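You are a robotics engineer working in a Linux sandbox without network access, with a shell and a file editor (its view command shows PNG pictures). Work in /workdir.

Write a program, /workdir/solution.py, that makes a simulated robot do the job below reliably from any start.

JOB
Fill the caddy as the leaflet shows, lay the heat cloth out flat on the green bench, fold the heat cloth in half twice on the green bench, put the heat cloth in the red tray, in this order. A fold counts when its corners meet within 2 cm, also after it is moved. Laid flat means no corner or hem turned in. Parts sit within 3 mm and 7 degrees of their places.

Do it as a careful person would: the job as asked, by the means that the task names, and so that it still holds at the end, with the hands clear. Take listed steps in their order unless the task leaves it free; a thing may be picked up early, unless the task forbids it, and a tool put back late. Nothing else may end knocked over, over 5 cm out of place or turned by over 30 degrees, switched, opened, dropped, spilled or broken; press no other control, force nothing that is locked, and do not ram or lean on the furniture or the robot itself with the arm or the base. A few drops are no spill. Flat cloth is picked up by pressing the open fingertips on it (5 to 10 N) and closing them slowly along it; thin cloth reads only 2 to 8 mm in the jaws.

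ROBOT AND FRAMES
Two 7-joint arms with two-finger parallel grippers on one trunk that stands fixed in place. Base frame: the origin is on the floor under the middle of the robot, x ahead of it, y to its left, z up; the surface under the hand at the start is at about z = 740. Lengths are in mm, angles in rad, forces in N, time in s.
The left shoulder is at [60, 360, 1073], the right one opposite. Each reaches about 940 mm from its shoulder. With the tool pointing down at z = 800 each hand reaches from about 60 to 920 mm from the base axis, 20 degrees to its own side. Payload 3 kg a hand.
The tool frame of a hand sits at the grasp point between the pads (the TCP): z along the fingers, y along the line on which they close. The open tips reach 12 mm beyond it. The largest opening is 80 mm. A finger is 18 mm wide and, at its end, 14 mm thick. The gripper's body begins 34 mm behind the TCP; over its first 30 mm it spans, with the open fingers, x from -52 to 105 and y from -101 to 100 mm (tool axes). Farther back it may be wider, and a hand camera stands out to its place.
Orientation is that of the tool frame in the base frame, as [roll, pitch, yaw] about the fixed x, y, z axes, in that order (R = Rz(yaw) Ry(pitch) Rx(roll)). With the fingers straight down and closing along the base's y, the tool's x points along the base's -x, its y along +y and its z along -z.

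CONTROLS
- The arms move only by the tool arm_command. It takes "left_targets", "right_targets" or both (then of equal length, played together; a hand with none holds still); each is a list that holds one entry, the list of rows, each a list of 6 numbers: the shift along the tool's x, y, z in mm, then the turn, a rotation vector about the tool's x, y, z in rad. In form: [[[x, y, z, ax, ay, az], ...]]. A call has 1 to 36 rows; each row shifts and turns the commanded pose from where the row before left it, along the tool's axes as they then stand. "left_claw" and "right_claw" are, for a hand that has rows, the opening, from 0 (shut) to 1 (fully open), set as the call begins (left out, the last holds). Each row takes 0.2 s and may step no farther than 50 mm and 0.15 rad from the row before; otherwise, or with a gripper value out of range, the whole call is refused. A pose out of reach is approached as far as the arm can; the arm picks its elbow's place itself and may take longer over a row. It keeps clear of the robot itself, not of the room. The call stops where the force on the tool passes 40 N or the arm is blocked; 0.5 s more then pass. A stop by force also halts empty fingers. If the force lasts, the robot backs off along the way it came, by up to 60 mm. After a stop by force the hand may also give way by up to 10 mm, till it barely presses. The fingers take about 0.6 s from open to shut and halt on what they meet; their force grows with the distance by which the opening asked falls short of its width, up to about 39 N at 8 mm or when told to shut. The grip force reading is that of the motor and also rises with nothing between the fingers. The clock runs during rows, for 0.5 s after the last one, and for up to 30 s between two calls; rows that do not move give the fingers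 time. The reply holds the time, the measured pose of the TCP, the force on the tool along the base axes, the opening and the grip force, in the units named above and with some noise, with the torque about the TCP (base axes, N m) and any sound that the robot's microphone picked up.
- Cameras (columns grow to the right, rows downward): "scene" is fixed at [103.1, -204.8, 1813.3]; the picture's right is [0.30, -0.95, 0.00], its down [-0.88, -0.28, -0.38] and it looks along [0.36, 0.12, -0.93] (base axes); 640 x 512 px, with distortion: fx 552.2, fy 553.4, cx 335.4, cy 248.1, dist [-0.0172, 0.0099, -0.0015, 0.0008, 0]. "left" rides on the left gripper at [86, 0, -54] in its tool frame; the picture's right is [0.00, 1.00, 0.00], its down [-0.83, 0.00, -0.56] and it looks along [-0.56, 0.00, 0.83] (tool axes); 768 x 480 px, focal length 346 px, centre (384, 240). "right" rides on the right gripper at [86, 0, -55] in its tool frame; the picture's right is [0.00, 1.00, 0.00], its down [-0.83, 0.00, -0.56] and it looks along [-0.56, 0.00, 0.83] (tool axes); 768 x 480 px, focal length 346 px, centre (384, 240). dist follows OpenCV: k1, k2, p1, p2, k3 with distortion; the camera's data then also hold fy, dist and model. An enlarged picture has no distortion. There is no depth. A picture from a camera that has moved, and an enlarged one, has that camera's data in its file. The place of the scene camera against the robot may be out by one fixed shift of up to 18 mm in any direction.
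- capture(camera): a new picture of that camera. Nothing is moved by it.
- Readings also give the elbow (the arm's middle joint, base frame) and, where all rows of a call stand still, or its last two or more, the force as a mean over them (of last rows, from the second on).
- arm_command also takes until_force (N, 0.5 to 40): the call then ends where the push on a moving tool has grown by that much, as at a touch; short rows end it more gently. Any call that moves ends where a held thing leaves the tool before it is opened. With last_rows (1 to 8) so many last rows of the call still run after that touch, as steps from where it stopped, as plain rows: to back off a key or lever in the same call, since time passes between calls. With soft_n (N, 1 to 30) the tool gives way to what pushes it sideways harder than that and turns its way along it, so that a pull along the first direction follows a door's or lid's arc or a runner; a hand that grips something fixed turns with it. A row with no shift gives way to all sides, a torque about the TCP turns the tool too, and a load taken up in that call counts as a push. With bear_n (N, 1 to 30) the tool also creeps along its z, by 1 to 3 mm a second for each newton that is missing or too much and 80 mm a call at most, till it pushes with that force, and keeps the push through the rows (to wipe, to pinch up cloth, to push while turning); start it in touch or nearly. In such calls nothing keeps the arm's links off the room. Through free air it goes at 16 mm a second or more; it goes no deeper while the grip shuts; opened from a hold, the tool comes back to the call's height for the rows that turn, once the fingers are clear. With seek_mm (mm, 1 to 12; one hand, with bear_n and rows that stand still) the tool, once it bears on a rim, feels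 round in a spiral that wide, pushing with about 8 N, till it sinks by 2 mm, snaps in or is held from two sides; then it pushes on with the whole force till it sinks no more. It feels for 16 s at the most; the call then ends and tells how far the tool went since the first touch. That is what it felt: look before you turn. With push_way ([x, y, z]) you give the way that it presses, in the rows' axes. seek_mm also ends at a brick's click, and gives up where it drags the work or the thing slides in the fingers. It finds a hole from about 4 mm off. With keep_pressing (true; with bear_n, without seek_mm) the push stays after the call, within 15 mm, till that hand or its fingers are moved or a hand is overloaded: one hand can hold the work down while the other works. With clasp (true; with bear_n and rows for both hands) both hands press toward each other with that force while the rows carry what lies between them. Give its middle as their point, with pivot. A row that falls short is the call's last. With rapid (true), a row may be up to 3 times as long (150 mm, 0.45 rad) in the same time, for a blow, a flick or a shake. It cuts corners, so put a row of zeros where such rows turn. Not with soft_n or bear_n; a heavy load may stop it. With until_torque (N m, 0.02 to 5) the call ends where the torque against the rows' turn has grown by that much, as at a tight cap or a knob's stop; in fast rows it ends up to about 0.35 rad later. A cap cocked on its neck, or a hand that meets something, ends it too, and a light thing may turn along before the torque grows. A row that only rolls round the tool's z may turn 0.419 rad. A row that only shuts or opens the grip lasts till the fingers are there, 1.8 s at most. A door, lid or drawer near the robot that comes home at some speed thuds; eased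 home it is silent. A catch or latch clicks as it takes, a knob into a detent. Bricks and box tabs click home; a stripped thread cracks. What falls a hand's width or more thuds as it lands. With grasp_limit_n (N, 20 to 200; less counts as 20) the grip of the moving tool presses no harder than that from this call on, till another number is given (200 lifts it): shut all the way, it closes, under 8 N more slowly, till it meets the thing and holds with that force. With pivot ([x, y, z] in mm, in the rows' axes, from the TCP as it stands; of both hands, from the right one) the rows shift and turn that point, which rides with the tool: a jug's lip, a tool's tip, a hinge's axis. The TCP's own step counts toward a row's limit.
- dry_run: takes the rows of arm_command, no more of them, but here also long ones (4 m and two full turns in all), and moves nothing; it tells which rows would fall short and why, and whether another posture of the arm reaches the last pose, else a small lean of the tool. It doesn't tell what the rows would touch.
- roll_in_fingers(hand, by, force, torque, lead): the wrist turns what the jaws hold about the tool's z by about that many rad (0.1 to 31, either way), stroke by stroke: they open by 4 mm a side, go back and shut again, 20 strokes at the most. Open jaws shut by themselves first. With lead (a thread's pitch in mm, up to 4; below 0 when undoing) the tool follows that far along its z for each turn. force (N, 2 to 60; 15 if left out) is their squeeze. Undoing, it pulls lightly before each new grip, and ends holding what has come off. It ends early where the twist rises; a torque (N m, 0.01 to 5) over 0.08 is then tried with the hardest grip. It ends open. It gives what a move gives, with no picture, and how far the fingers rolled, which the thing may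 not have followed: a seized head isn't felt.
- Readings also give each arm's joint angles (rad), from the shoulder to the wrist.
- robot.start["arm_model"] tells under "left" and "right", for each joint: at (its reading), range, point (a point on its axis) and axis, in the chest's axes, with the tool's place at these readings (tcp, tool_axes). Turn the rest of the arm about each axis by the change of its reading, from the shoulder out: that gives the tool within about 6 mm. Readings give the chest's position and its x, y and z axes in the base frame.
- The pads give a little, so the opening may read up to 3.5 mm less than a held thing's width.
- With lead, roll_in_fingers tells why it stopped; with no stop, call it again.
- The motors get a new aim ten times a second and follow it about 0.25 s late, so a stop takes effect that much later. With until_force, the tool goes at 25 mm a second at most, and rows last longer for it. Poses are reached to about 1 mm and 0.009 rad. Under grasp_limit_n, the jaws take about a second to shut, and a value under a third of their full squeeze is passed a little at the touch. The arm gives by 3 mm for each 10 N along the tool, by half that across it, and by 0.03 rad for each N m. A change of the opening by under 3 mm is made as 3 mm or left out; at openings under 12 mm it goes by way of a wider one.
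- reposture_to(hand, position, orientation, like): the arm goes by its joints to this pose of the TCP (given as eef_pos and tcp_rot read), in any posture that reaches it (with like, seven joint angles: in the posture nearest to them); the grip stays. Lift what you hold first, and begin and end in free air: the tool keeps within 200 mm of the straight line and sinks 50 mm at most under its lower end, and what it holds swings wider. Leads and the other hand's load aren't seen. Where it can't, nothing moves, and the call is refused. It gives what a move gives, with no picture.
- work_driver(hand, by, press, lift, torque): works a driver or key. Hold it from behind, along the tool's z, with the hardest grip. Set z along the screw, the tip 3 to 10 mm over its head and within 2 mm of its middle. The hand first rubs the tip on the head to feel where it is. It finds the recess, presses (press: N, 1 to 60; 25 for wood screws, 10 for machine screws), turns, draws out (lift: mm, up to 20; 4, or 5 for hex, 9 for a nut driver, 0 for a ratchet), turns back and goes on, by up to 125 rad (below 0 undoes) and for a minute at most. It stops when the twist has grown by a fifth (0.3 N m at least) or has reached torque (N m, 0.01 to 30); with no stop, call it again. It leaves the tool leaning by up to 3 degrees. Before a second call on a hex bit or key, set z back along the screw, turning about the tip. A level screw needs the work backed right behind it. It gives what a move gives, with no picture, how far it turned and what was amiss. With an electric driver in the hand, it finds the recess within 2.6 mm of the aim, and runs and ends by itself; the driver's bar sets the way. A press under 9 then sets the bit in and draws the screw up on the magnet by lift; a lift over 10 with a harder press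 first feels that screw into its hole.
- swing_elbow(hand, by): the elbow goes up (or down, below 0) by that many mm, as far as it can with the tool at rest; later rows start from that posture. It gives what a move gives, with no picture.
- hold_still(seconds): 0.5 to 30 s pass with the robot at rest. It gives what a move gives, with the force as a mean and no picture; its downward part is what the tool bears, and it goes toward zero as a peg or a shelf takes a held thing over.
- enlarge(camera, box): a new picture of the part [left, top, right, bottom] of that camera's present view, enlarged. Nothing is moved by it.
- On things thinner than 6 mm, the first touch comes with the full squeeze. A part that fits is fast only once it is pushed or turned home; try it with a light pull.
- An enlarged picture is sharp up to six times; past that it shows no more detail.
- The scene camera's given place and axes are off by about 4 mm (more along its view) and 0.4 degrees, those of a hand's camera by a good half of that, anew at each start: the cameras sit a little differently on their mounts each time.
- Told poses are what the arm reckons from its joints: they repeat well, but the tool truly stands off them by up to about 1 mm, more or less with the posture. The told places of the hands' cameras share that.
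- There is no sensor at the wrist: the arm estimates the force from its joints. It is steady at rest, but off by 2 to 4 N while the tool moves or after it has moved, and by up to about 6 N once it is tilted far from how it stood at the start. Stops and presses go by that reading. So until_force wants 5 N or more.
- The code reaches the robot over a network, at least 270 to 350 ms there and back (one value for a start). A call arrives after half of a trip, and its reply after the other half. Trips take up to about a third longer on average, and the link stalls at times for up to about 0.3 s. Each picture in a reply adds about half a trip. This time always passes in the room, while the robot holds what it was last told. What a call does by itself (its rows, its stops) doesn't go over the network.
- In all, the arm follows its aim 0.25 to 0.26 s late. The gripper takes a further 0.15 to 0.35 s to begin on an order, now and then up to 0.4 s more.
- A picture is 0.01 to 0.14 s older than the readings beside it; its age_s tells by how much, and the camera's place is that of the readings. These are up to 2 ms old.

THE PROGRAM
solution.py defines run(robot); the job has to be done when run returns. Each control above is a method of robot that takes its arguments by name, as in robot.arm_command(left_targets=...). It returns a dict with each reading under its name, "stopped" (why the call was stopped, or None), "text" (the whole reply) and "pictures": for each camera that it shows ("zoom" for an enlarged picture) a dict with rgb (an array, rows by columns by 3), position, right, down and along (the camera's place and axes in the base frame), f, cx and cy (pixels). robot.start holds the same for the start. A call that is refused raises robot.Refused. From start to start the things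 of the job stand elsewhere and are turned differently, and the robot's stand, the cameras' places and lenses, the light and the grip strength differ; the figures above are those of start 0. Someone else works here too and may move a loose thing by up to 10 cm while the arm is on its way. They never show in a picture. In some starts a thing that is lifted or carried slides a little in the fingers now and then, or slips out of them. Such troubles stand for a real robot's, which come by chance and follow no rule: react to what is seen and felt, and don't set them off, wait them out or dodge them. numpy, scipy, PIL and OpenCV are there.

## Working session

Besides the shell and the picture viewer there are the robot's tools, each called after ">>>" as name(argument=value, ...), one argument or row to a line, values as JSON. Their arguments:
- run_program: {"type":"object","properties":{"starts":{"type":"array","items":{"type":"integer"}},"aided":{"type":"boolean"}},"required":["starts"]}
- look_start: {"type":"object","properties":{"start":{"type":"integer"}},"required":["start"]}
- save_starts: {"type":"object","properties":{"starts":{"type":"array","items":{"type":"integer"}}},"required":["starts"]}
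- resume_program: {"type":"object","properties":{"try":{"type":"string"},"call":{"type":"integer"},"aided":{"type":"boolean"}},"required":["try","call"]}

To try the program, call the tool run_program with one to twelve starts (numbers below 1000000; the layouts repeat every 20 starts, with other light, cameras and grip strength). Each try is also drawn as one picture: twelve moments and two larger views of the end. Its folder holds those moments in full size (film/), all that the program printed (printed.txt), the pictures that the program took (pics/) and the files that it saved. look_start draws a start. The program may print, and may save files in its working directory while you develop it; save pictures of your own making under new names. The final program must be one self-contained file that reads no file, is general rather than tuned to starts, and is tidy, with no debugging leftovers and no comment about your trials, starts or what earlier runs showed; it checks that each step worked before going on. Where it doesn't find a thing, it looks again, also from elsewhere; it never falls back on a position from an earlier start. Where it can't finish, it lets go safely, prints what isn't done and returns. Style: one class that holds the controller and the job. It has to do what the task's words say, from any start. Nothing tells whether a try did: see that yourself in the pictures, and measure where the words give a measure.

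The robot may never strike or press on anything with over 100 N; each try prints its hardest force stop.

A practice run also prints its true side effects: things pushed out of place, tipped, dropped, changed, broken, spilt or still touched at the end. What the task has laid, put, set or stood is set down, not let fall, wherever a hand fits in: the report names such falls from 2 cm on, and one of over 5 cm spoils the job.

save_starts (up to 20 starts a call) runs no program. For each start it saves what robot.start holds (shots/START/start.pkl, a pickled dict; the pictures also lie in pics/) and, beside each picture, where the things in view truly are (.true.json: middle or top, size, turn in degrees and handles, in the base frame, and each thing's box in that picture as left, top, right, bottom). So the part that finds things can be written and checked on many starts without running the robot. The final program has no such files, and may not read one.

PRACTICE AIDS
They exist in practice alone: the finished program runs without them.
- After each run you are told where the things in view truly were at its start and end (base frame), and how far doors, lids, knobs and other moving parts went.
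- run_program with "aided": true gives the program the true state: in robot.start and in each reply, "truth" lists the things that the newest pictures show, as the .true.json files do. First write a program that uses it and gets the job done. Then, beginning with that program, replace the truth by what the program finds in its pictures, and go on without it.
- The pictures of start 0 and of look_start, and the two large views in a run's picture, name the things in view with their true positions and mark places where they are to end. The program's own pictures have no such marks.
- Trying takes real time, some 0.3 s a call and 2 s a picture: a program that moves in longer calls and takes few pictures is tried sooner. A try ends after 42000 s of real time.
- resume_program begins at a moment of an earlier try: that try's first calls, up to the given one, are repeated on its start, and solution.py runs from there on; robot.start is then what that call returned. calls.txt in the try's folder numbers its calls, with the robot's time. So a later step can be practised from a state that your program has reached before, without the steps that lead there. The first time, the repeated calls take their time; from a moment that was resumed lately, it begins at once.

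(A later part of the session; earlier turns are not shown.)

```bash
cd /workdir && cat src/35_cloth_plans.py
```

```text
# ---------------------------------------------------------------- planning for the cloth
# A pinch has a place, an opening, and the direction along which it raises a ridge of cloth.

FINGERTIP = np.array([0.0, 0.0, 12.0])
HANG = 1120.0   # height from which the cloth hangs free
STAND = 160.0   # x of the front of the robot's own stand


def hem_pinch(cloth, hold, side):
    """The pinch that takes a hold by its hem ahead (side 1) or back (-1). It is worth more on flat cloth.

    One fingertip stands on the bench, and the other draws the hem up against it.
    """
    hem = hold.hems[int(side < 0)]
    inward = across(hem) * side
    place = hold.place + hem * (hold.angle < 125) * (hold.inset + max(90 - hold.angle, 0) / 3)
    edge = (cloth.outline - place) @ np.transpose([hem, inward])
    place = place + inward * (15 + 18 * hold.deep + edge[(np.abs(edge) < (11, 6)).all(1), 1].min(initial=0))
    under = place + grid((-7, -7), (8, 30), 7).reshape(-1, 2) @ [hem, inward]
    heights = np.where(value_at(cloth, cloth.mask, under) > 0.5, value_at(cloth, cloth.heights, under), 25)
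    return Record(place=place, along=bearing(hem), opening=39 + 3 * hold.deep, roll=0.0 if hold.deep else 2.0 * side, kind='corner' if hold.angle < 125 else 'hem',
                  worth=hold.worth * np.interp(np.percentile(heights, 70), (5, 12, 25), (1, 0.7, 0.3)))


def hand_points(pose):
    """Points on the bulky parts of a hand."""
    body = [(x, y, -z) for x in (-27, 27) for y in range(-100, 101, 25) for z in (35, 100)]
    rest = [(x, 0, -z) for x in (-52, 106) for z in (48, 100)] + [(*point, -180) for point in ring(58, 12)[0]]
    return pose[:3] + orientation(pose).apply(body + rest)


def hands_apart(rows):
    """Whether the hands keep clear of each other in each row of their poses."""
    return all(clearance(one, 80, hand_points(other))[0] > 18 for row in rows for one, other in combinations(row, 2))


def bench_poses(hand, place, yaw, roll, opening, points, liked=0.0):
    """The poses with the fingertips on the bench that are in reach and clear, with their costs.

    The best, with room and near the pitch that is liked, come first.
    """
    poses = np.array([
        pose_with(FINGERTIP, at(place, BENCH + np.abs(np.sin(np.radians([pitch, roll]))) @ (9, opening / 2 + 12)),
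                  tool_pose(place, 0, yaw, pitch, roll)) for pitch in (0, -8, 8, -16, 16, -24, 24, 32)])
    poses = poses[np.maximum(strain(hand, poses), strain(hand, raised(poses, 900))) < 0]
    rooms = clearance(poses, opening, points[norm(points[:, :2] - place) < 300], closing=True) if len(poses) else []
    return sorted(((pose, 0.25 * abs(pose[4] - liked) + 0.7 * max(15 - room, 0))
                   for pose, room in zip(poses, rooms) if room > 5), key=lambda each: each[1])


def bench_pose(*arguments):
    """The best of these poses, or None, with its cost."""
    return next(iter(bench_poses(*arguments)), (None, np.inf))


def air_pose(hand, place, height, yaw, wish=(0, 0)):
    """A pose in the air, with its pitch and roll as near to a wish as the arm's reach allows."""
    leans = sorted(product(range(-40, 41, 10), repeat=2), key=lambda lean: np.hypot(*lean))
    poses = np.array([tool_pose(place, height, yaw, *np.add(wish, lean)) for lean in leans])
    return poses[np.maximum(strain(hand, poses), 0).argmin()]


def room_along(path, opening, points):
    """How near the hand comes to any of the points on its way through the poses."""
    return clearance(np.linspace(path[:-1], path[1:], 8).reshape(-1, 6), opening, points).min()


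def laying_path(hand, place, yaw, back, height, points, pitch=0.0):
    """The slanting way on which a hand lays hanging cloth down at a place, or None if it has no room.

    It is shallow at first, so that the lower hem trails and is not rolled under.
    """
    for end, _ in bench_poses(hand, place, yaw, 0, 54, points, pitch):
        path = np.array([air_pose(hand, place + back * share, 765 + (height - 765) * rise, yaw, end[4:])
                         for share, rise in ((1, 1), (0.92, 0.96), (0.66, 0.85), (0.45, 0.55), (0.22, 0.26))]
                        + [end + np.r_[10 * unit(back), 13, 0, 0, 0], end + (0, 0, 5, 0, 0, 0)])
        if room_along(np.vstack([path, raised(end, 900)]), 36, points) > 10:
            return path
    return None


def facing(station):
    """The poses of hands that face each other at a station: (x, y, height, direction, distance).

    When they are close together, their wrists lean apart.
    """
    x, y, height, angle, span = station
    lean = (np.interp(span, (170, 260), (-12, 0)), 0)
    return {hand: air_pose(hand, (x, y) - heading(angle + yaw) * span / 2, height, angle + yaw, lean)
            for hand, yaw in OUTWARD.items()}


def station_of(poses):
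    left, right = poses['left'], poses['right']
    return np.r_[(left + right)[:3] / 2, wrap(bearing(left - right) - 90), norm((left - right)[:2])]


def swinging_paths(poses, stations):
    """The ways of both hands from their poses through stations. They come to face each other by the first."""
    stations = np.vstack([station_of(poses), stations])
    paths = {hand: [pose] for hand, pose in poses.items()}
    for index, (start, end) in enumerate(zip(stations, stations[1:])):
        count = int(max(norm(end[:3] - start[:3]) / 90, abs(end[3] - start[3]) / 15)) + 1
        for share in np.arange(1, count + 1) / count:
            for hand, pose in facing(start + (end - start) * share).items():
                if index == 0:
                    pose[3:] += (1 - share) * (poses[hand] - facing(start)[hand])[3:]
                paths[hand].append(pose)
    return {hand: np.array(path) for hand, path in paths.items()}


def lifting_paths(poses, square):
    """The ways on which one or both hands lift the cloth from their pinches, till it hangs over the work square."""
    poses = {hand: raised(pose, max(pose[2], 860)) for hand, pose in poses.items()}
    if len(poses) == 1:
        return {hand: np.array([pose, air_pose(hand, (pose[:2] + square[:2]) / 2, 1100, pose[3]),
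                                air_pose(hand, square[:2], 1200, square[2])]) for hand, pose in poses.items()}
    *middle, _, angle, span = station_of(poses)
    span = min(span, max(span - 20, 150))
    return swinging_paths(poses, [(*(middle + square[:2]) / 2, 1050, angle, span), (*square[:2], HANG, square[2], span)])


def pinch_plans(pinches, points):
    """Ways to make one or two pinches, best first: the pose of each hand, its pinch, and a cost."""
    plans = []
    for hands in (['left', 'right'], ['right', 'left']):
        held = dict(zip(hands, pinches))
        if len(held) == 2 and unit(held['left'].place - held['right'].place)[1] < -0.1:
            continue
        options = []
        for hand, pinch in held.items():
            other = held.get(OTHER[hand])
            line = bearing(other.place - pinch.place) if other else pinch.along
            natural = OUTWARD[hand] + wrap(line - OUTWARD[hand]) + wrap(pinch.along - line)
            options.append([
                [(pose, cost + 0.08 * abs(turn) * bool(other) + 4 * (wrap(line - OUTWARD[hand] + 20) / 90) ** 2)
                 for pose, cost in bench_poses(hand, pinch.place, natural + turn, pinch.roll * (-1 if turn else 1),
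                                               pinch.opening, points)] for turn in (0, -180, 180)])
        for leans in product(*options):
            for choice in sorted(product(*leans), key=lambda choice: sum(cost for _, cost in choice)):
                poses, costs = zip(*choice)
                if len(poses) == 1 or clearance(poses[0], 80, hand_points(poses[1]))[0] > 20:
                    plans.append(Record(poses=dict(zip(hands, poses)), pinches=held, cost=sum(costs)))
                    break
    return sorted(plans, key=lambda plan: plan.cost)


def hem_choices(cloth, holds):
    """Pinches at two holds that seem to be on one hem, or else at one hold, with their worth."""
    firsts, seconds = ([(hold, hem_pinch(cloth, hold, side)) for hold in holds] for side in (1, -1))
    choices = [(pinch.worth - 1, [pinch]) for _, pinch in firsts + seconds]
    for (first, one), (second, other) in product(firsts, seconds):
        hem, span = (second.along - first.along) % (2.0 * len(cloth.outline)), norm(second.place - first.place)
        if hem < CLOTH + 50 and norm(other.place - one.place) > 110 + first.inset:
            choices.append((one.worth + other.worth + np.interp(hem / span, (1.3, 1.8), (0.8, 0)) - (first.vain and second.vain)
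                            + np.interp(span, (150, 230, 305, 318, 342, 360), (0, 0.2, 0.25, 0.45, 0.45, -0.4)), [one, other]))
    return choices


def bundle_choices(cloth, holds, released):
    """Pinches that open a bundle which was let go at one or two places, with their worth.

    What trailed farthest is a true corner. The bundle is stretched between that and the end by which it was held.
    """
    pinches = [(norm(np.subtract(released, hold.place)).min(), hem_pinch(cloth, hold, side)) for hold in holds for side in (1, -1)]
    length = max(reach for reach, _ in pinches)
    tips = [(pinch.worth / 2 + (reach - length) / 100, pinch) for reach, pinch in pinches]
    return [(worth - 1, [tip]) for worth, tip in tips] + [
        (worth + end.worth / 2 - reach / 200, [end, tip])
        for (worth, tip), (reach, end) in product(tips, pinches) if norm(tip.place - end.place) > 150]


def spreading_plans(choices, square, points):
    """Ways to make the pinches of one of the choices and lift the cloth, best first."""
    choices = sorted(choices, key=lambda choice: -choice[0])
    for first in range(0, len(choices), 8):
        plans = [(plan.cost - 70 * worth, plan) for worth, pinches in choices[first:first + 8]
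                 for plan in pinch_plans(pinches, points)[:3]]
        for _, plan in sorted(plans, key=lambda each: each[0])[:6]:
            plan.paths = lifting_paths(plan.poses, square)
            if hands_apart(zip(*plan.paths.values())):
                yield plan


def pat(ahead, rise):
    """Stations (ahead, rise) at which shut fingertips come down gently to a rise and stay there a while."""
    return [(ahead, rise + more) for more in (2, 1.1, 0.4, 0, 0, 0)]


def track(place, way, stations):
    """The points, with their heights over the bench, of stations (ahead, rise) from a place on."""
    return np.array([np.r_[place + way * ahead, rise] for ahead, rise in stations])


def smoothing_path(pose, way):
    """The way of shut fingertips that presses a hem flat which was let go at a pose, and draws the cloth taut."""
    stations = [(-10, 22), (-12, 12), (-17, 6)] + pat(-20, 0.7) + [(12, 0.9), (12, 0.9)]
    return pose + np.pad(track(0, way, stations), ((0, 0), (0, 3)))


def stroking(flaw):
    """The track of shut fingertips that opens what is turned in on top: a light stroke that lingers on its crease."""
    creases = [spot for spot in (-24, -15, -6, 3, 12) if min(flaw.lack, 20) - 30 < spot < flaw.lack - 3]
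    pats = [station for spot in creases for station in pat(spot, 1.4) + [(spot, 3.4)]]
    return track(flaw.place, flaw.way, [(-flaw.lack - 30, 3.4)] + pats + [(flaw.lack + 14, 3.4)])


def pressing(flaw):
    """The track of shut fingertips that draws out a tent or a pleat, which would roll under if stroked.

    The ridge of a tent is pressed inward and down, first beside the flaw, where it is more open.
    """
    if flaw.lack >= 20:
        return track(flaw.place, flaw.way, [(-20, 12)] + pat(-20, 0.5) + [(min(flaw.lack, 40) - 18, 0.5)])
    ridge, height = min(1.2 * flaw.lack - 18, 0), max(flaw.height, 8)
    press = [(ridge, height + 6), (ridge - 1, height), (0.3 * ridge - 12, 0.55 * height)] + pat(-17, 0.7)
    pull = [(flaw.lack * share - 17, 0.9) for share in (0.25, 0.5, 0.75, 1, 1, 1)]
    return np.vstack([track(flaw.place + flaw.hem * 24, flaw.way, press + [(-17, height + 6)]),
                      track(flaw.place, flaw.way, press + pull)])


def rubbing_plans(cloth, spots, way, points):
    """Ways to lead shut fingertips along a track, best first. Where it can, the other hand pins an open cloth."""
    inside = cloth.cells[grown(cloth.mask, -20)]
    pins = [(inside[norm(inside - spots[0, :2] + turned(way, turn) * distance).argmin()], abs(turn) / 5)
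            for turn, distance in product((0, -35, 35), (170, 230)) if cloth.share > 0.7]
    plans = []
    for pin, cost in pins + [(None, 100)]:
        tips = [Record(place=spot, along=bearing(way * side), opening=0, roll=0.0, kind='rub')
                for spot, side in ((spots[-1, :2], -1), (pin, 1)) if spot is not None]
        for plan in pinch_plans(tips, points)[:3]:
            plan.hand, *others = plan.poses
            plan.track = plan.poses[plan.hand] + np.pad(spots - at(spots[-1], 0), ((0, 0), (0, 3)))
            start = plan.poses[plan.hand] = plan.track[0] + (0, 0, 1.2, 0, 0, 0)
            plan.cost += cost
            if clearance(start, 0, points)[0] > 5 and all(
                    clearance(start, 0, hand_points(plan.poses[other]))[0] > 20 for other in others):
                plans.append(plan)
    return sorted(plans, key=lambda plan: plan.cost)


def halving_paths(poses, place):
    """Each hand's way to lift the cloth, lay it at a pose, and press the new crease forward and flat.

    The way down is shallow at first, so that the hems trail, and then drags the layers no more.
    """
    stations = [(-240, 196), (-240, 171), (-82, 110), (-38, 60), (-7, 20), (0, 7),
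                (2, 26), (4, 18), (11, 13), (16, 8), (19, 2), (19, 2), (19, 2), (19, 9)]
    left, right = poses['left'], poses['right']
    middle, turn = (left + right)[:2] / 2, wrap(place[2] + 90 - bearing(left - right), 180)
    return {hand: np.array([pose + (0, 0, 196, 0, 0, 0)] + [
        np.r_[placed((65 + ahead, 0), place) + turned(pose[:2] - middle, turn), pose[2:] + (rise, turn, 0, 0)]
        for ahead, rise in stations]) for hand, pose in poses.items()}


def ridge_pinch(middle, inward):
    """The pinch that raises a ridge square to a hem."""
    return Record(place=middle + inward * 15, along=bearing(inward), kind='fold', opening=45, roll=0.0)


def halving_plans(middles, held, room_at, points):
    """Ways to pinch both ends of a middle line of the flat cloth and lay it folded at a place, best first.

    The half toward the way held, whose hem the fingers have bent down, is best on top.
    """
    area = np.vstack([ring(1.0, 40, square=True)[0], (0, 0)]) * (CLOTH / 4 + 45, CLOTH / 2) - (45, 0)
    plans = [plan for ends in (middles[::2], middles[1::2])
             for plan in pinch_plans([ridge_pinch(end, unit(other - end)) for end, other in (ends, ends[::-1])], points)]
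    for plan in sorted(plans, key=lambda plan: plan.cost):
        facing_angle = bearing(plan.poses['left'] - plan.poses['right']) - 90
        sides = (0, 180) if heading(facing_angle) @ held < 0.5 else (180, 0)
        angles = facing_angle + np.add.outer(sides, (0, -20, 20, -45, 45, -70, 70, 90)).ravel()
        ways = ((place, halving_paths(plan.poses, place)) for place in resting_places(room_at, area, angles, (500, -70)))
        free = ((place, paths) for place, paths in ways if all(
            strain(hand, path).max() < 0 and room_along(path[2:7], 40, points) > 10 for hand, path in paths.items()))
        for place, paths in islice(free, 4):
            turn = wrap(place[2] - facing_angle, 180)
            yield Record(**vars(plan), place=place, paths=paths, turn=turn, below=place[2] - turn)


def drawing_track(edge, descent, run, turn):
    """Stations (x, y, rise, direction, tilt) that draw a hanging cloth up over the bench's edge at a pose.

    After a descent (ahead, rise, tilt) they run across the bench and turn, with the cloth trailing like a cart.
    """
    skew, turns = 55 * np.sign(turn), np.linspace(0, turn, 8)
    arc = (run, 0) - 183 * np.sign(turn) * across(heading(skew + turns) - heading(skew))
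    stations = np.array([(ahead, 0, rise, 0, tilt) for ahead, rise, tilt in descent + [(140, 16, 0)]]
                        + [(*place, 28, angle, 0) for place, angle in zip(arc, turns)]
                        + [(*arc[-1] + heading(turn) * 6, 27, turn, 0)])
    return np.column_stack([placed(stations[:, :2], edge), stations[:, 2:] + (0, edge[2], 0)])


def drawing_tracks(bench, tray, room_at):
    """Tracks over an edge of the bench that end with the cloth pointing at the tray, with their costs.

    Where the robot's stand leaves no room at the front edge, they go over the right one.
    There the hand tilts, so as to reach out under the hand rail.
    """
    front, right = bench.min(0)
    if front - STAND > 100:
        out = -min(60, (front - STAND) / 2)
        descent = [(out, 265, 0), (out, 31, 0), (out + 15, 16, 0), (20, 16, 0)]
        tracks = [(-0.05 * beside - 0.5 * turn - 0.3 * run, drawing_track((front, tray[1] + beside, 0), descent, run, -turn))
                  for beside, turn in ((400, 70), (370, 70), (345, 65), (330, 60), (315, 55), (300, 50)) for run in (325, 295, 265)]
    else:
        descent = [(130, 265, 0), (50, 255, 80), (-58, 240, 80), (-58, 178, 80), (-100, 140, 60), (-80, 80, 38),
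                   (-45, 35, 24), (-10, 22, 18), (50, 16, 0)]
        tracks = [(-0.1 * behind - 0.5 * turn - 0.1 * run, drawing_track((tray[0] + behind, right, 90), descent, run, turn))
                  for behind in (320, 290, 260) for run, turn in ((505, 110), (470, 110), (450, 100), (420, 90))]
    diamond = turned(ring(CLOTH / 4, 16, square=True)[0], 45) - (100, 0)
    return [(cost + max(10 - min(room_at(placed(diamond, pose)).min() for pose in track[-10:, [0, 1, 3]]), 0), track)
            for cost, track in tracks]


def drawing(track, yaw, side, lean):
    """The poses of a hand along a track, and those that then bend the held corner up into a fin.

    The new crease faces a twist to the left of the way, and for the fin the hand turns to that.
    """
    end, angle, twist = track[-1, :2], track[-1, 3], 45 * side * np.sign(yaw)
    leans = Rotation.from_euler('YZY', [(tilt, yaw, (45 - lean) * side) for tilt in track[:, 4]], degrees=True)
    lay = np.array([pose_with(FINGERTIP, at(place, BENCH + rise), tool_pose(place, 0, *angles + (direction, 0, 0)))
                    for (*place, rise, direction, _), angles in zip(track, leans.as_euler('ZYX', degrees=True))])
    bend = np.array([pose_with(FINGERTIP, at(end + heading(angle + twist) * ahead, BENCH + rise),
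                               lay[-1] + np.r_[0, 0, 0, twist, -45 * side, 0] * share)
                     for ahead, rise, share in ((4, 17, 0.25), (8, 10.4, 0.5), (8, 9.4, 0.75), (8, 8.4, 1), (5, 7.4, 1))])
    return Record(lay=lay, bend=bend, twist=twist, place=np.r_[end - heading(angle) * 88, angle])


def quartering_plans(middle, inward, tracks, points):
    """Ways for the right hand to take a halved cloth by the middle of its crease and lead it along a track, best first.

    The hand begins with a lean away from the cloth, and turns by 45 degrees as it rises. So the cloth hangs flat,
    folded again, with all its corners lowest. Drawn over an edge, its layers stay taut and do not shift on each other.
    """
    spot, plans = middle + inward * 17, []
    for lean, side, turns in product((22, 11, 33, 0), (1, -1), (-360, 0, 360)):
        pinch = pose_with(FINGERTIP, at(spot, BENCH + 3.4), tool_pose(spot, 0, bearing(inward * side) + turns, -lean * side))
        lift = pinch + [np.r_[inward * 30, 120, 0, 10 * side, 0], np.r_[inward * 140, 265, 0, 45 * side, 0]]
        if strain('right', np.vstack([pinch, raised(pinch, 900), lift])).max() > 0 or clearance(pinch, 42, points)[0] < 8:
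            continue
        for (cost, track), yaw in product(tracks, (-90, 90)):
            way = drawing(track, yaw, side, lean)
            path = np.vstack([lift, way.lay, way.bend])
            slack = -strain('right', np.vstack([pinch, path])).max()
            cost += abs(way.lay[0, 3] - pinch[3]) / 20 + 2 * abs(lean - 22) - min(slack, 40) / 2 + 20 * side
            if slack > 0:
                plans.append(Record(**vars(way), poses={'right': pinch}, paths={'right': path}, cost=cost,
                                    pinches={'right': Record(place=spot, along=bearing(inward), opening=42)}))
    return (plan for plan in sorted(plans, key=lambda plan: plan.cost)
            if room_along(np.vstack([plan.lay[-12:], plan.bend[1::3]]), 30, points) > 10)


def stowing_path(grip, angle, tray):
    """The way on which a hand draws the folded cloth, whose diagonal has an angle, square into the tray.

    The cloth trails like a cart, and the hand turns with it. It never hangs, so its layers stay together.
    """
    knots = np.repeat(grip[:2] + grid((-240, -240), (241, 241), 20).reshape(-1, 2), 4, 0)
    corners = tray[2] + np.resize([-135, -45, 45, 135], len(knots))
    shares = np.linspace(0, 1, 21)[:, None, None]
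    points = (1 - shares) ** 2 * grip[:2] + 2 * shares * (1 - shares) * knots + shares ** 2 * (tray[:2] + heading(corners) * 80)
    steps, turns, skews = np.diff(points, axis=0), [0 * corners], []
    for step in steps:
        skews.append(wrap(bearing(step.T) - angle - turns[-1]))
        turns.append(turns[-1] + np.degrees(np.sin(np.radians(skews[-1])) * norm(step) / 150))
    rises = np.minimum(3 + norm(points - grip[:2]), 60)
    paths = grip + np.dstack([points - grip[:2], rises, turns, 0 * points])
    costs = (np.abs(wrap(angle + turns[-1] - corners)) + 0.15 * np.abs(skews).max(0) + 0.02 * norm(steps).sum(0)
             + np.maximum(strain('right', paths.reshape(-1, 6)), 0).reshape(rises.shape).max(0))
    path = paths[1:, costs.argmin()]
    return np.vstack([path, path[-1] + np.r_[heading(corners[costs.argmin()]) * 22, -54, 0, 0, 0]])


def stowing_plans(foot, outward, angle, tray):
    """Ways for the right hand to take the folded cloth by a fin, and to draw it into the tray, best first."""
    plans = []
    for turn in range(-450, 451, 180):
        grip = tool_pose(foot, BENCH + 17.5, bearing(outward) + turn)
        start, path = grip + np.r_[outward * 12, -1.5, 0, 0, 0], stowing_path(grip, angle, tray)
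        if clearance(start, 36, tray_points(tray))[0] > 2:
            plans.append(Record(poses={'right': start}, paths={'right': path}, grip=grip,
                                pinches={'right': Record(place=foot, along=bearing(outward) + 90, opening=36)},
                                cost=strain('right', path).max() + 0.3 * np.abs(path[:, 3] - 45).max()))
    return sorted(plans, key=lambda plan: plan.cost)[:2]


def resting_places(room_at, area, angles, wish):
    """Poses near a wish at which the points of an area have room, best first; early angles are liked better."""
    centres = grid((310, -330), (800, 200), 20).reshape(-1, 2)
    found = []
    for rank, angle in enumerate(angles):
        room = room_at(centres[:, None] + turned(area, angle)).min(1)
        costs = 0.1 * norm(centres - wish) + 2 * rank + np.interp(room, (-200, 15, 35, 70), (700, 40, 8, 0))
        found += [(cost, np.append(centre, angle)) for cost, centre in zip(costs, centres)]
    return [pose for _, pose in sorted(found, key=lambda each: each[0])[:250]]


def work_square(room_at, points):
    """The pose at which the spread cloth has most room while both hands reach its corners."""
    centres = grid((330, -330), (800, 200), 10).reshape(-1, 2)
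    area = np.vstack([ring(1.0, 56, square=True)[0], grid((-1, -1), (1.1, 1.1), 0.4).reshape(-1, 2)]) * CLOTH / 2
    spots = {hand: np.array([(-1, y), (1, y)]) * (CLOTH / 2 - INSET) for hand, y in (('left', 1), ('right', -1))}
    found = []
    for angle in range(-30, 31, 5):
        room = room_at(centres[:, None] + turned(area, angle)).min(1)
        cost = 0.2 * abs(angle) + np.interp(room, (-200, 15, 35, 70), (700, 25, 5, 0))
        for hand, corners in spots.items():
            level = norm(centres[:, None] + turned(corners, angle) - SHOULDERS[hand][:2])
            cost += 0.15 * np.maximum(level.max(1) - 680, 0) + 0.15 * np.maximum(350 - level.min(1), 0)
        found += [(cost[index], np.append(centres[index], angle)) for index in np.argsort(cost)[:40]]

    def full_cost(candidate):
        cost, pose = candidate
        return cost + sum(min(bench_pose(hand, place, OUTWARD[hand] + pose[2], 0, 40, points)[1], 40)
                          for hand, corners in spots.items() for place in placed(corners, pose))

    return min(sorted(found, key=lambda candidate: candidate[0])[:200], key=full_cost)[1]
```

```bash
cd /workdir && cat dev/lab_c.py; echo ------; sed -n '/^def body/,$p' dev/run_lab2.py; echo ------; cat dev/hooks.py; echo -----; cat dev/run_all.py; cat dev/S2.sh
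```

```text
# cloth-only lab: parts stay where they stand
DRAWS = (np.inf,)
_room = Job.room_at
def room_at(self, cells):
    r = _room(self, cells)
    for p in (self.loose if self.tray_home is not None else []): r = np.minimum(r, norm(cells - p.pose[:2]) - 25)
    return r
Job.room_at = room_at
def prepare(job):
    views = job.survey(); job.calibrate_camera()
    job.find_loose(views, list(TUBE_COLOURS + ('candle', 'candle', 'block', 'glue')))
    job.see_tray()
    for hand in SHOULDERS: job.align_camera(hand)
    job.tray_home = job.tray; job.make_room(); save_state(job); job.note('ATTEMPT', 0)
def state(job, tag):
    c = job.see_cloth(job.square[:2]); job.show(c, None, tag)
    job.note('RESULT', tag, round(c.share, 2), is_flat(c), [(f.place.round(), round(f.lack), round(f.height), 'T' * bool(f.tent)) for f in find_flaws(c)] if c.share > 0.9 else ''); return c
def run(robot): guarded(Job(Spy(robot)), body)
START = int(os.getcwd().split('start')[-1]) if 'start' in os.getcwd() else 0
------
def body(job):
    prepare(job)
    for attempt in range(3):
        if attempt: job.note('ATTEMPT', attempt)
        cloth = job.spread_cloth(); job.grace = 300
        place = job.halve(cloth)
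        if place is not None:
            cloth = job.see_folded(place, 2, 26, stroke=False)
            plan = cloth and job.quarter(cloth, place[2])
            if plan:
                place = plan.place; job.see_folded(place, 4, 20)
            job.grace = 0
            if attempt < 2: job.unfold(place, 140 if plan else 50)
------


# ---- dev hooks (not in the final file)
import os, pickle, time, traceback
np.set_printoptions(precision=2, suppress=True, linewidth=200)
def _note(self, *a):
    with open('log.txt', 'a') as f: f.write(f"[{self.readings['t']:.0f}] " + ' '.join(str(np.round(x, 2) if isinstance(x, (float, np.floating)) else x) for x in a).replace('array', '').replace('np.float64', '') + '\n')
Job.note = _note
def _trace(name, show=lambda s, r, a: ''):
    f = getattr(Job, name)
    def g(self, *a, **k):
        r = f(self, *a, **k); t = show(self, r, a)
        if t is not None: self.note(name, t)
        return r
    setattr(Job, name, g)
def _odd(s, r, a):
    extra = [l for l in s.readings['text'].split('\n') if not l.startswith(('t:', 'left_', 'right_', 'stops so far', 'chest', 'left joints', 'right joints'))]
    if r is False and 'as much as was asked' not in str(extra): return (extra, [(h, s.pose(h).round(), np.atleast_2d(a[0][h])[-1].round()) for h in a[0]])
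_trace('move', _odd)
_trace('can_follow', lambda s, r, a: None if r else 'no')
_trace('reset_posture')
_look = Job.look
def _keep(self, hand, *a, **k):
    v = _look(self, hand, *a, **k); self.nv = getattr(self, 'nv', 0) + 1
    os.makedirs('views', exist_ok=True)
    pickle.dump(dict(png=cv2.imencode('.png', v.rgb.astype(np.uint8))[1], hand=hand, told=v.told, focal=v.focal, centre=v.centre, cast=v.cast, err=self.cameras[hand].error,
                     pose=self.pose(hand), poses={h: self.pose(h) for h in SHOULDERS}, width=self.width(hand), t=self.readings['t'], truth=getattr(self.robot, 'last_truth', None),
                     known={k: getattr(self, k, None) for k in ('caddy', 'leaflet', 'bench', 'tray')}), open(f'views/{self.nv:03d}.pkl', 'wb'))
    return v
Job.look = _keep
class Spy:
    def __init__(s, robot): s.r = robot; s.last_truth = None; s.Refused = robot.Refused; s.start = robot.start
    def __getattr__(s, n):
        f = getattr(s.r, n)
        def g(**k):
            r = f(**k)
            if n in ('capture', 'enlarge') and r.get('truth') is not None: s.last_truth = r['truth']
            if 'left_eef_pos' in r and n not in ('capture', 'enlarge'):
                ex = [l[:200] for l in r['text'].split('\n') if l and not l.startswith(('t:', 'left_', 'right_', 'stops so far', 'chest', 'left joints', 'right joints'))]
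                a = {q: (len(v[0]) if 'targets' in q else round(v * 80, 1) if 'claw' in q else v) for q, v in k.items()}
                with open('trace.txt', 'a') as o: o.write(f"{r['t']:.1f} {n[:5]} {a} " + ' | '.join(f"{np.round(r[h + '_eef_pos'], 1).tolist()} w{r[h + '_gripper_width']} g{r[h + '_finger_force']} F{np.round(r[h + '_wrist_force']).astype(int).tolist()} q{np.round(r[h + '_joint angles'], 1).tolist()} e{np.round(r[h + '_elbow']).astype(int).tolist()}" for h in ('left', 'right')) + f' {ex}\n')
            return r
        return g
def ortho(cloth):
    pts = at(cloth.cells, BENCH + np.where(cloth.mask, cv2.GaussianBlur(cloth.heights, (0, 0), 2), 1.5))
    v = cloth.views[-1]; im = sample(v, v.rgb, pts); free = sample(v, v.free, pts) > 0.99
    for v in cloth.views[:-1]:
        im[~free] = sample(v, v.rgb, pts)[~free]; free |= sample(v, v.free, pts) > 0.99
    im = im * 170 / np.percentile(im[cloth.mask].max(-1), 80)
    return np.ascontiguousarray(np.clip(im, 0, 255).astype(np.uint8)[::-1, ::-1])
def _show(self, cloth, plan, tag=''):
    os.makedirs('steps', exist_ok=True); self.ns = getattr(self, 'ns', 0) + 1
    im = ortho(cloth); n = im.shape[0]
    px = lambda p: tuple(int(round(n - 1 - a)) for a in ((np.asarray(p)[:2] - cloth.cells[0, 0]) / 1.25)[::-1])
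    truth = [t for t in (getattr(self.robot, 'last_truth', None) or []) if 'own_corners' in t]
    pickle.dump(dict(cloth={k: v for k, v in vars(cloth).items() if k not in ('views', 'cells')}, origin=cloth.cells[0, 0], shape=cloth.cells.shape, im=cv2.imencode('.jpg', im, [1, 95])[1], truth=truth and truth[0],
                     plan=plan, view=self.nv, t=self.readings['t'], known={k: getattr(self, k, None) for k in ('caddy', 'leaflet', 'bench', 'tray', 'square')}), open(f'steps/{self.ns:02d}.pkl', 'wb'))
    for t in truth:
        for i, c in enumerate(t['own_corners']): cv2.circle(im, px(c), 3, (0, 255, 255), -1); cv2.putText(im, str(i), px(np.array(c[:2]) + (4, -4)), 0, 0.6, (0, 255, 255), 2)
    for hand, p in (plan.pinches.items() if plan else []):
        d = across(heading(p.along)) * p.opening / 2
        cv2.line(im, px(p.place - d), px(p.place + d), (255, 0, 255) if hand == 'left' else (255, 255, 0), 2)
    if hasattr(plan, 'track'):
        cv2.arrowedLine(im, px(plan.track[0]), px(plan.track[-1]), (255, 0, 255) if plan.hand == 'left' else (255, 255, 0), 2)
        for h, p in plan.pinches.items(): cv2.circle(im, px(p.place), 6, (255, 0, 255) if h == 'left' else (255, 255, 0), 1)
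    cv2.putText(im, f"{self.ns} t{self.readings['t']:.0f} {cloth.share:.2f} {tag}", (4, 20), 0, 0.7, (255, 255, 255), 2)
    cv2.imwrite(f'steps/{self.ns:02d}.png', im[..., ::-1])
    self.note('STEP', self.ns, truth and np.round(truth[0]['own_corners']).tolist(), plan and {h: (p.round(), round(plan.pinches[h].opening)) for h, p in plan.poses.items()})
Job.show = _show
def save_state(job): pickle.dump({k: v for k, v in vars(job).items() if k not in ('robot', 'readings')}, open('state.pkl', 'wb'))
def restore(robot, src):
    job = Job(Spy(robot)); n = os.getcwd().split('start')[-1]
    vars(job).update(pickle.load(open(f'/workdir/runs/{src}_start{n}/state.pkl', 'rb'))); job.nv = job.ns = 0; job.parking['right'][1] = max(job.tray[1] - 60, -480)
    return job
def guarded(job, f):
    try: f(job)
    except Unfinished as e: job.note('UNFINISHED', e)
    except Exception: job.note(traceback.format_exc()); print('CRASH')
    job.note('end')
def corners_now(job):
    job.robot.capture(camera='left')
    t = [t for t in job.robot.last_truth if 'own_corners' in t]
    return np.array(t[0]['own_corners']) if t else None
_trace('grip', lambda s, r, a: (s.readings['stopped'], [(h, s.pose(h)[:3], s.force(h), s.width(h)) for h in a[0]]) if s.readings['stopped'] else None)
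def _truth(self):
    t = [t for t in (self.robot.capture(camera='scene').get('truth') or []) if 'own_corners' in t] if self.robot.start.get('truth') else []
    if not t: return None
    c = np.array(t[0]['own_corners']); d = sorted(round(float(norm(a - b))) for a, b in combinations(c, 2))
    if d[-1] < 120 or d[1] < 60: return (c - c[0] * (1, 1, 0) - (0, 0, 741)).astype(int).tolist() if d[-1] < 120 else '', d[-1:] if d[-1] < 120 else d[:2]
    return c.astype(int).tolist(), d
Job.truth = _truth
def _c4(self):
    t = [t for t in (self.robot.capture(camera='scene').get('truth') or []) if 'own_corners' in t] if self.robot.start.get('truth') else []
    return np.array(t[0]['own_corners']) if t else None
def _mark(self, name, direction, plan=None):
    X = _c4(self); self.qplan = plan; self.draws = 0
    if X is not None: setattr(self, name, set(np.argsort(X[:, :2] @ heading(direction))[2:].tolist())); return getattr(self, name)
Job.mark = _mark
def _stack(self, aside):
    plan = self.qplan; X = _c4(self); self.draws = getattr(self, 'draws', 0) + 1
    if X is None: return
    I, B, A = self.inner, self.lower, {0, 1, 2, 3}
    try: order = [list(s)[0] for s in ((A - I) & B, I & B, I - B, A - I - B)]
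    except IndexError: order = [0, 1, 2, 3]
    h, = plan.poses; X = X[order]; self.D = max(norm(a - b) for a, b in combinations(X, 2)); z = X[:, 2] - 741; X = X - X[1]
    a, tw = plan.place[2], plan.twist; self.D2 = max(norm((a - b)[:2]) for a, b in combinations(X, 2))
    self.note('stack', aside, round(tw), (-X[:, :2] @ heading(a + tw)).round().astype(int), (-X[:, :2] @ heading(a - tw)).round().astype(int), z.astype(int), round(self.D), round(self.D2), self.width(h))
Job.stack = _stack
def _elbow(s, r, a):
    low = [(h, np.round(s.readings[h + '_elbow']), s.pose(h).round()) for h in a[0] if s.readings.get(h + '_elbow', [0, 0, 1e4])[2] < 1150]
    if low and s.readings['t'] > getattr(s, 'te', 0): s.te = s.readings['t'] + 30; return 'ELBOW', low
_trace('move', _elbow)
def _report(self, cloth, length, crease):
    corners, tips, _ = find_corners(cloth); sides = np.sort(side_lengths(corners))
    self.note('FOLDED', length, is_oblong(cloth, length), sides.round(), [c.height for c in loose_corners(cloth, crease)], self.truth()); self.show(cloth, None, f'{sides.round()}')
Job.report = _report
-----

LIMIT = 2000
_see = Job.see_cloth
def _limited(self, place):
    if self.readings['t'] > LIMIT + getattr(self, 'grace', 0): raise Unfinished('dev time limit')
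    return _see(self, place)
Job.see_cloth = _limited
_fs = Job.fold_and_stow
def _graced(self, cloth):
    self.grace = 500; r = _fs(self, cloth); self.grace = 0; return r
Job.fold_and_stow = _graced
def body(job):
    try:
        job.fill_caddy(); save_state(job); job.note('CADDY DONE')
        job.tidy_cloth(); job.note('ALL DONE')
    finally: job.clear_hands()
def run(robot): guarded(Job(Spy(robot)), body)
#!/bin/bash
# S2.sh RUN : one compact line per start
for d in /workdir/runs/$1_start*; do python - $d <<'P'
import sys,re
L=open(sys.argv[1]+'/log.txt').read().split('\n'); o=[]
for l in L:
    m=re.match(r'\[(\d+)\] (\S+) ?(.*)',l)
    if not m: continue
    t,k,r=m.groups()
    if k=='CADDY': o.append(f'C{t}')
    elif k=='ATTEMPT': o.append(f'|{t}:')
    elif k=='kinds': o.append('h'+''.join(x[0] for x in re.findall(r"'(corner|hem)'",r)))
    elif k=='rubbed': o.append('r')
    elif k=='cloth' and ')' in r:
        s=float(re.findall(r'([\d.]+)\)\)$',r)[0]) if re.findall(r'([\d.]+)\)\)$',r) else 0
        if 0.6<s<0.9 or (s<=0.6 and not(0.49<s<0.56 or 0.24<s<0.29)): o.append(f'{s:.1f}'[1:])
    elif k=='FOLDED': o.append(('H' if r.startswith('330') else 'Q')+('+' if 'True' in r else '-')+(re.findall(r'(\d+)\]\)$',r) or ['?'])[0])
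    elif k=='move' and 'passed its limit' in r: o.append('!'+re.search(r'at (\d+) N',r)[1]+'N')
    elif k=='move' and 'ELBOW' not in r: o.append('!slip' if 'left the tool' in r else '!stop')
    elif k=='ALL': o.append(f'DONE{t}')
    elif k=='UNFINISHED': o.append('UNF '+r)
    elif k=='Traceback': o.append('CRASH')
print(sys.argv[1].split('start')[-1],' '.join(o))
P
done
```

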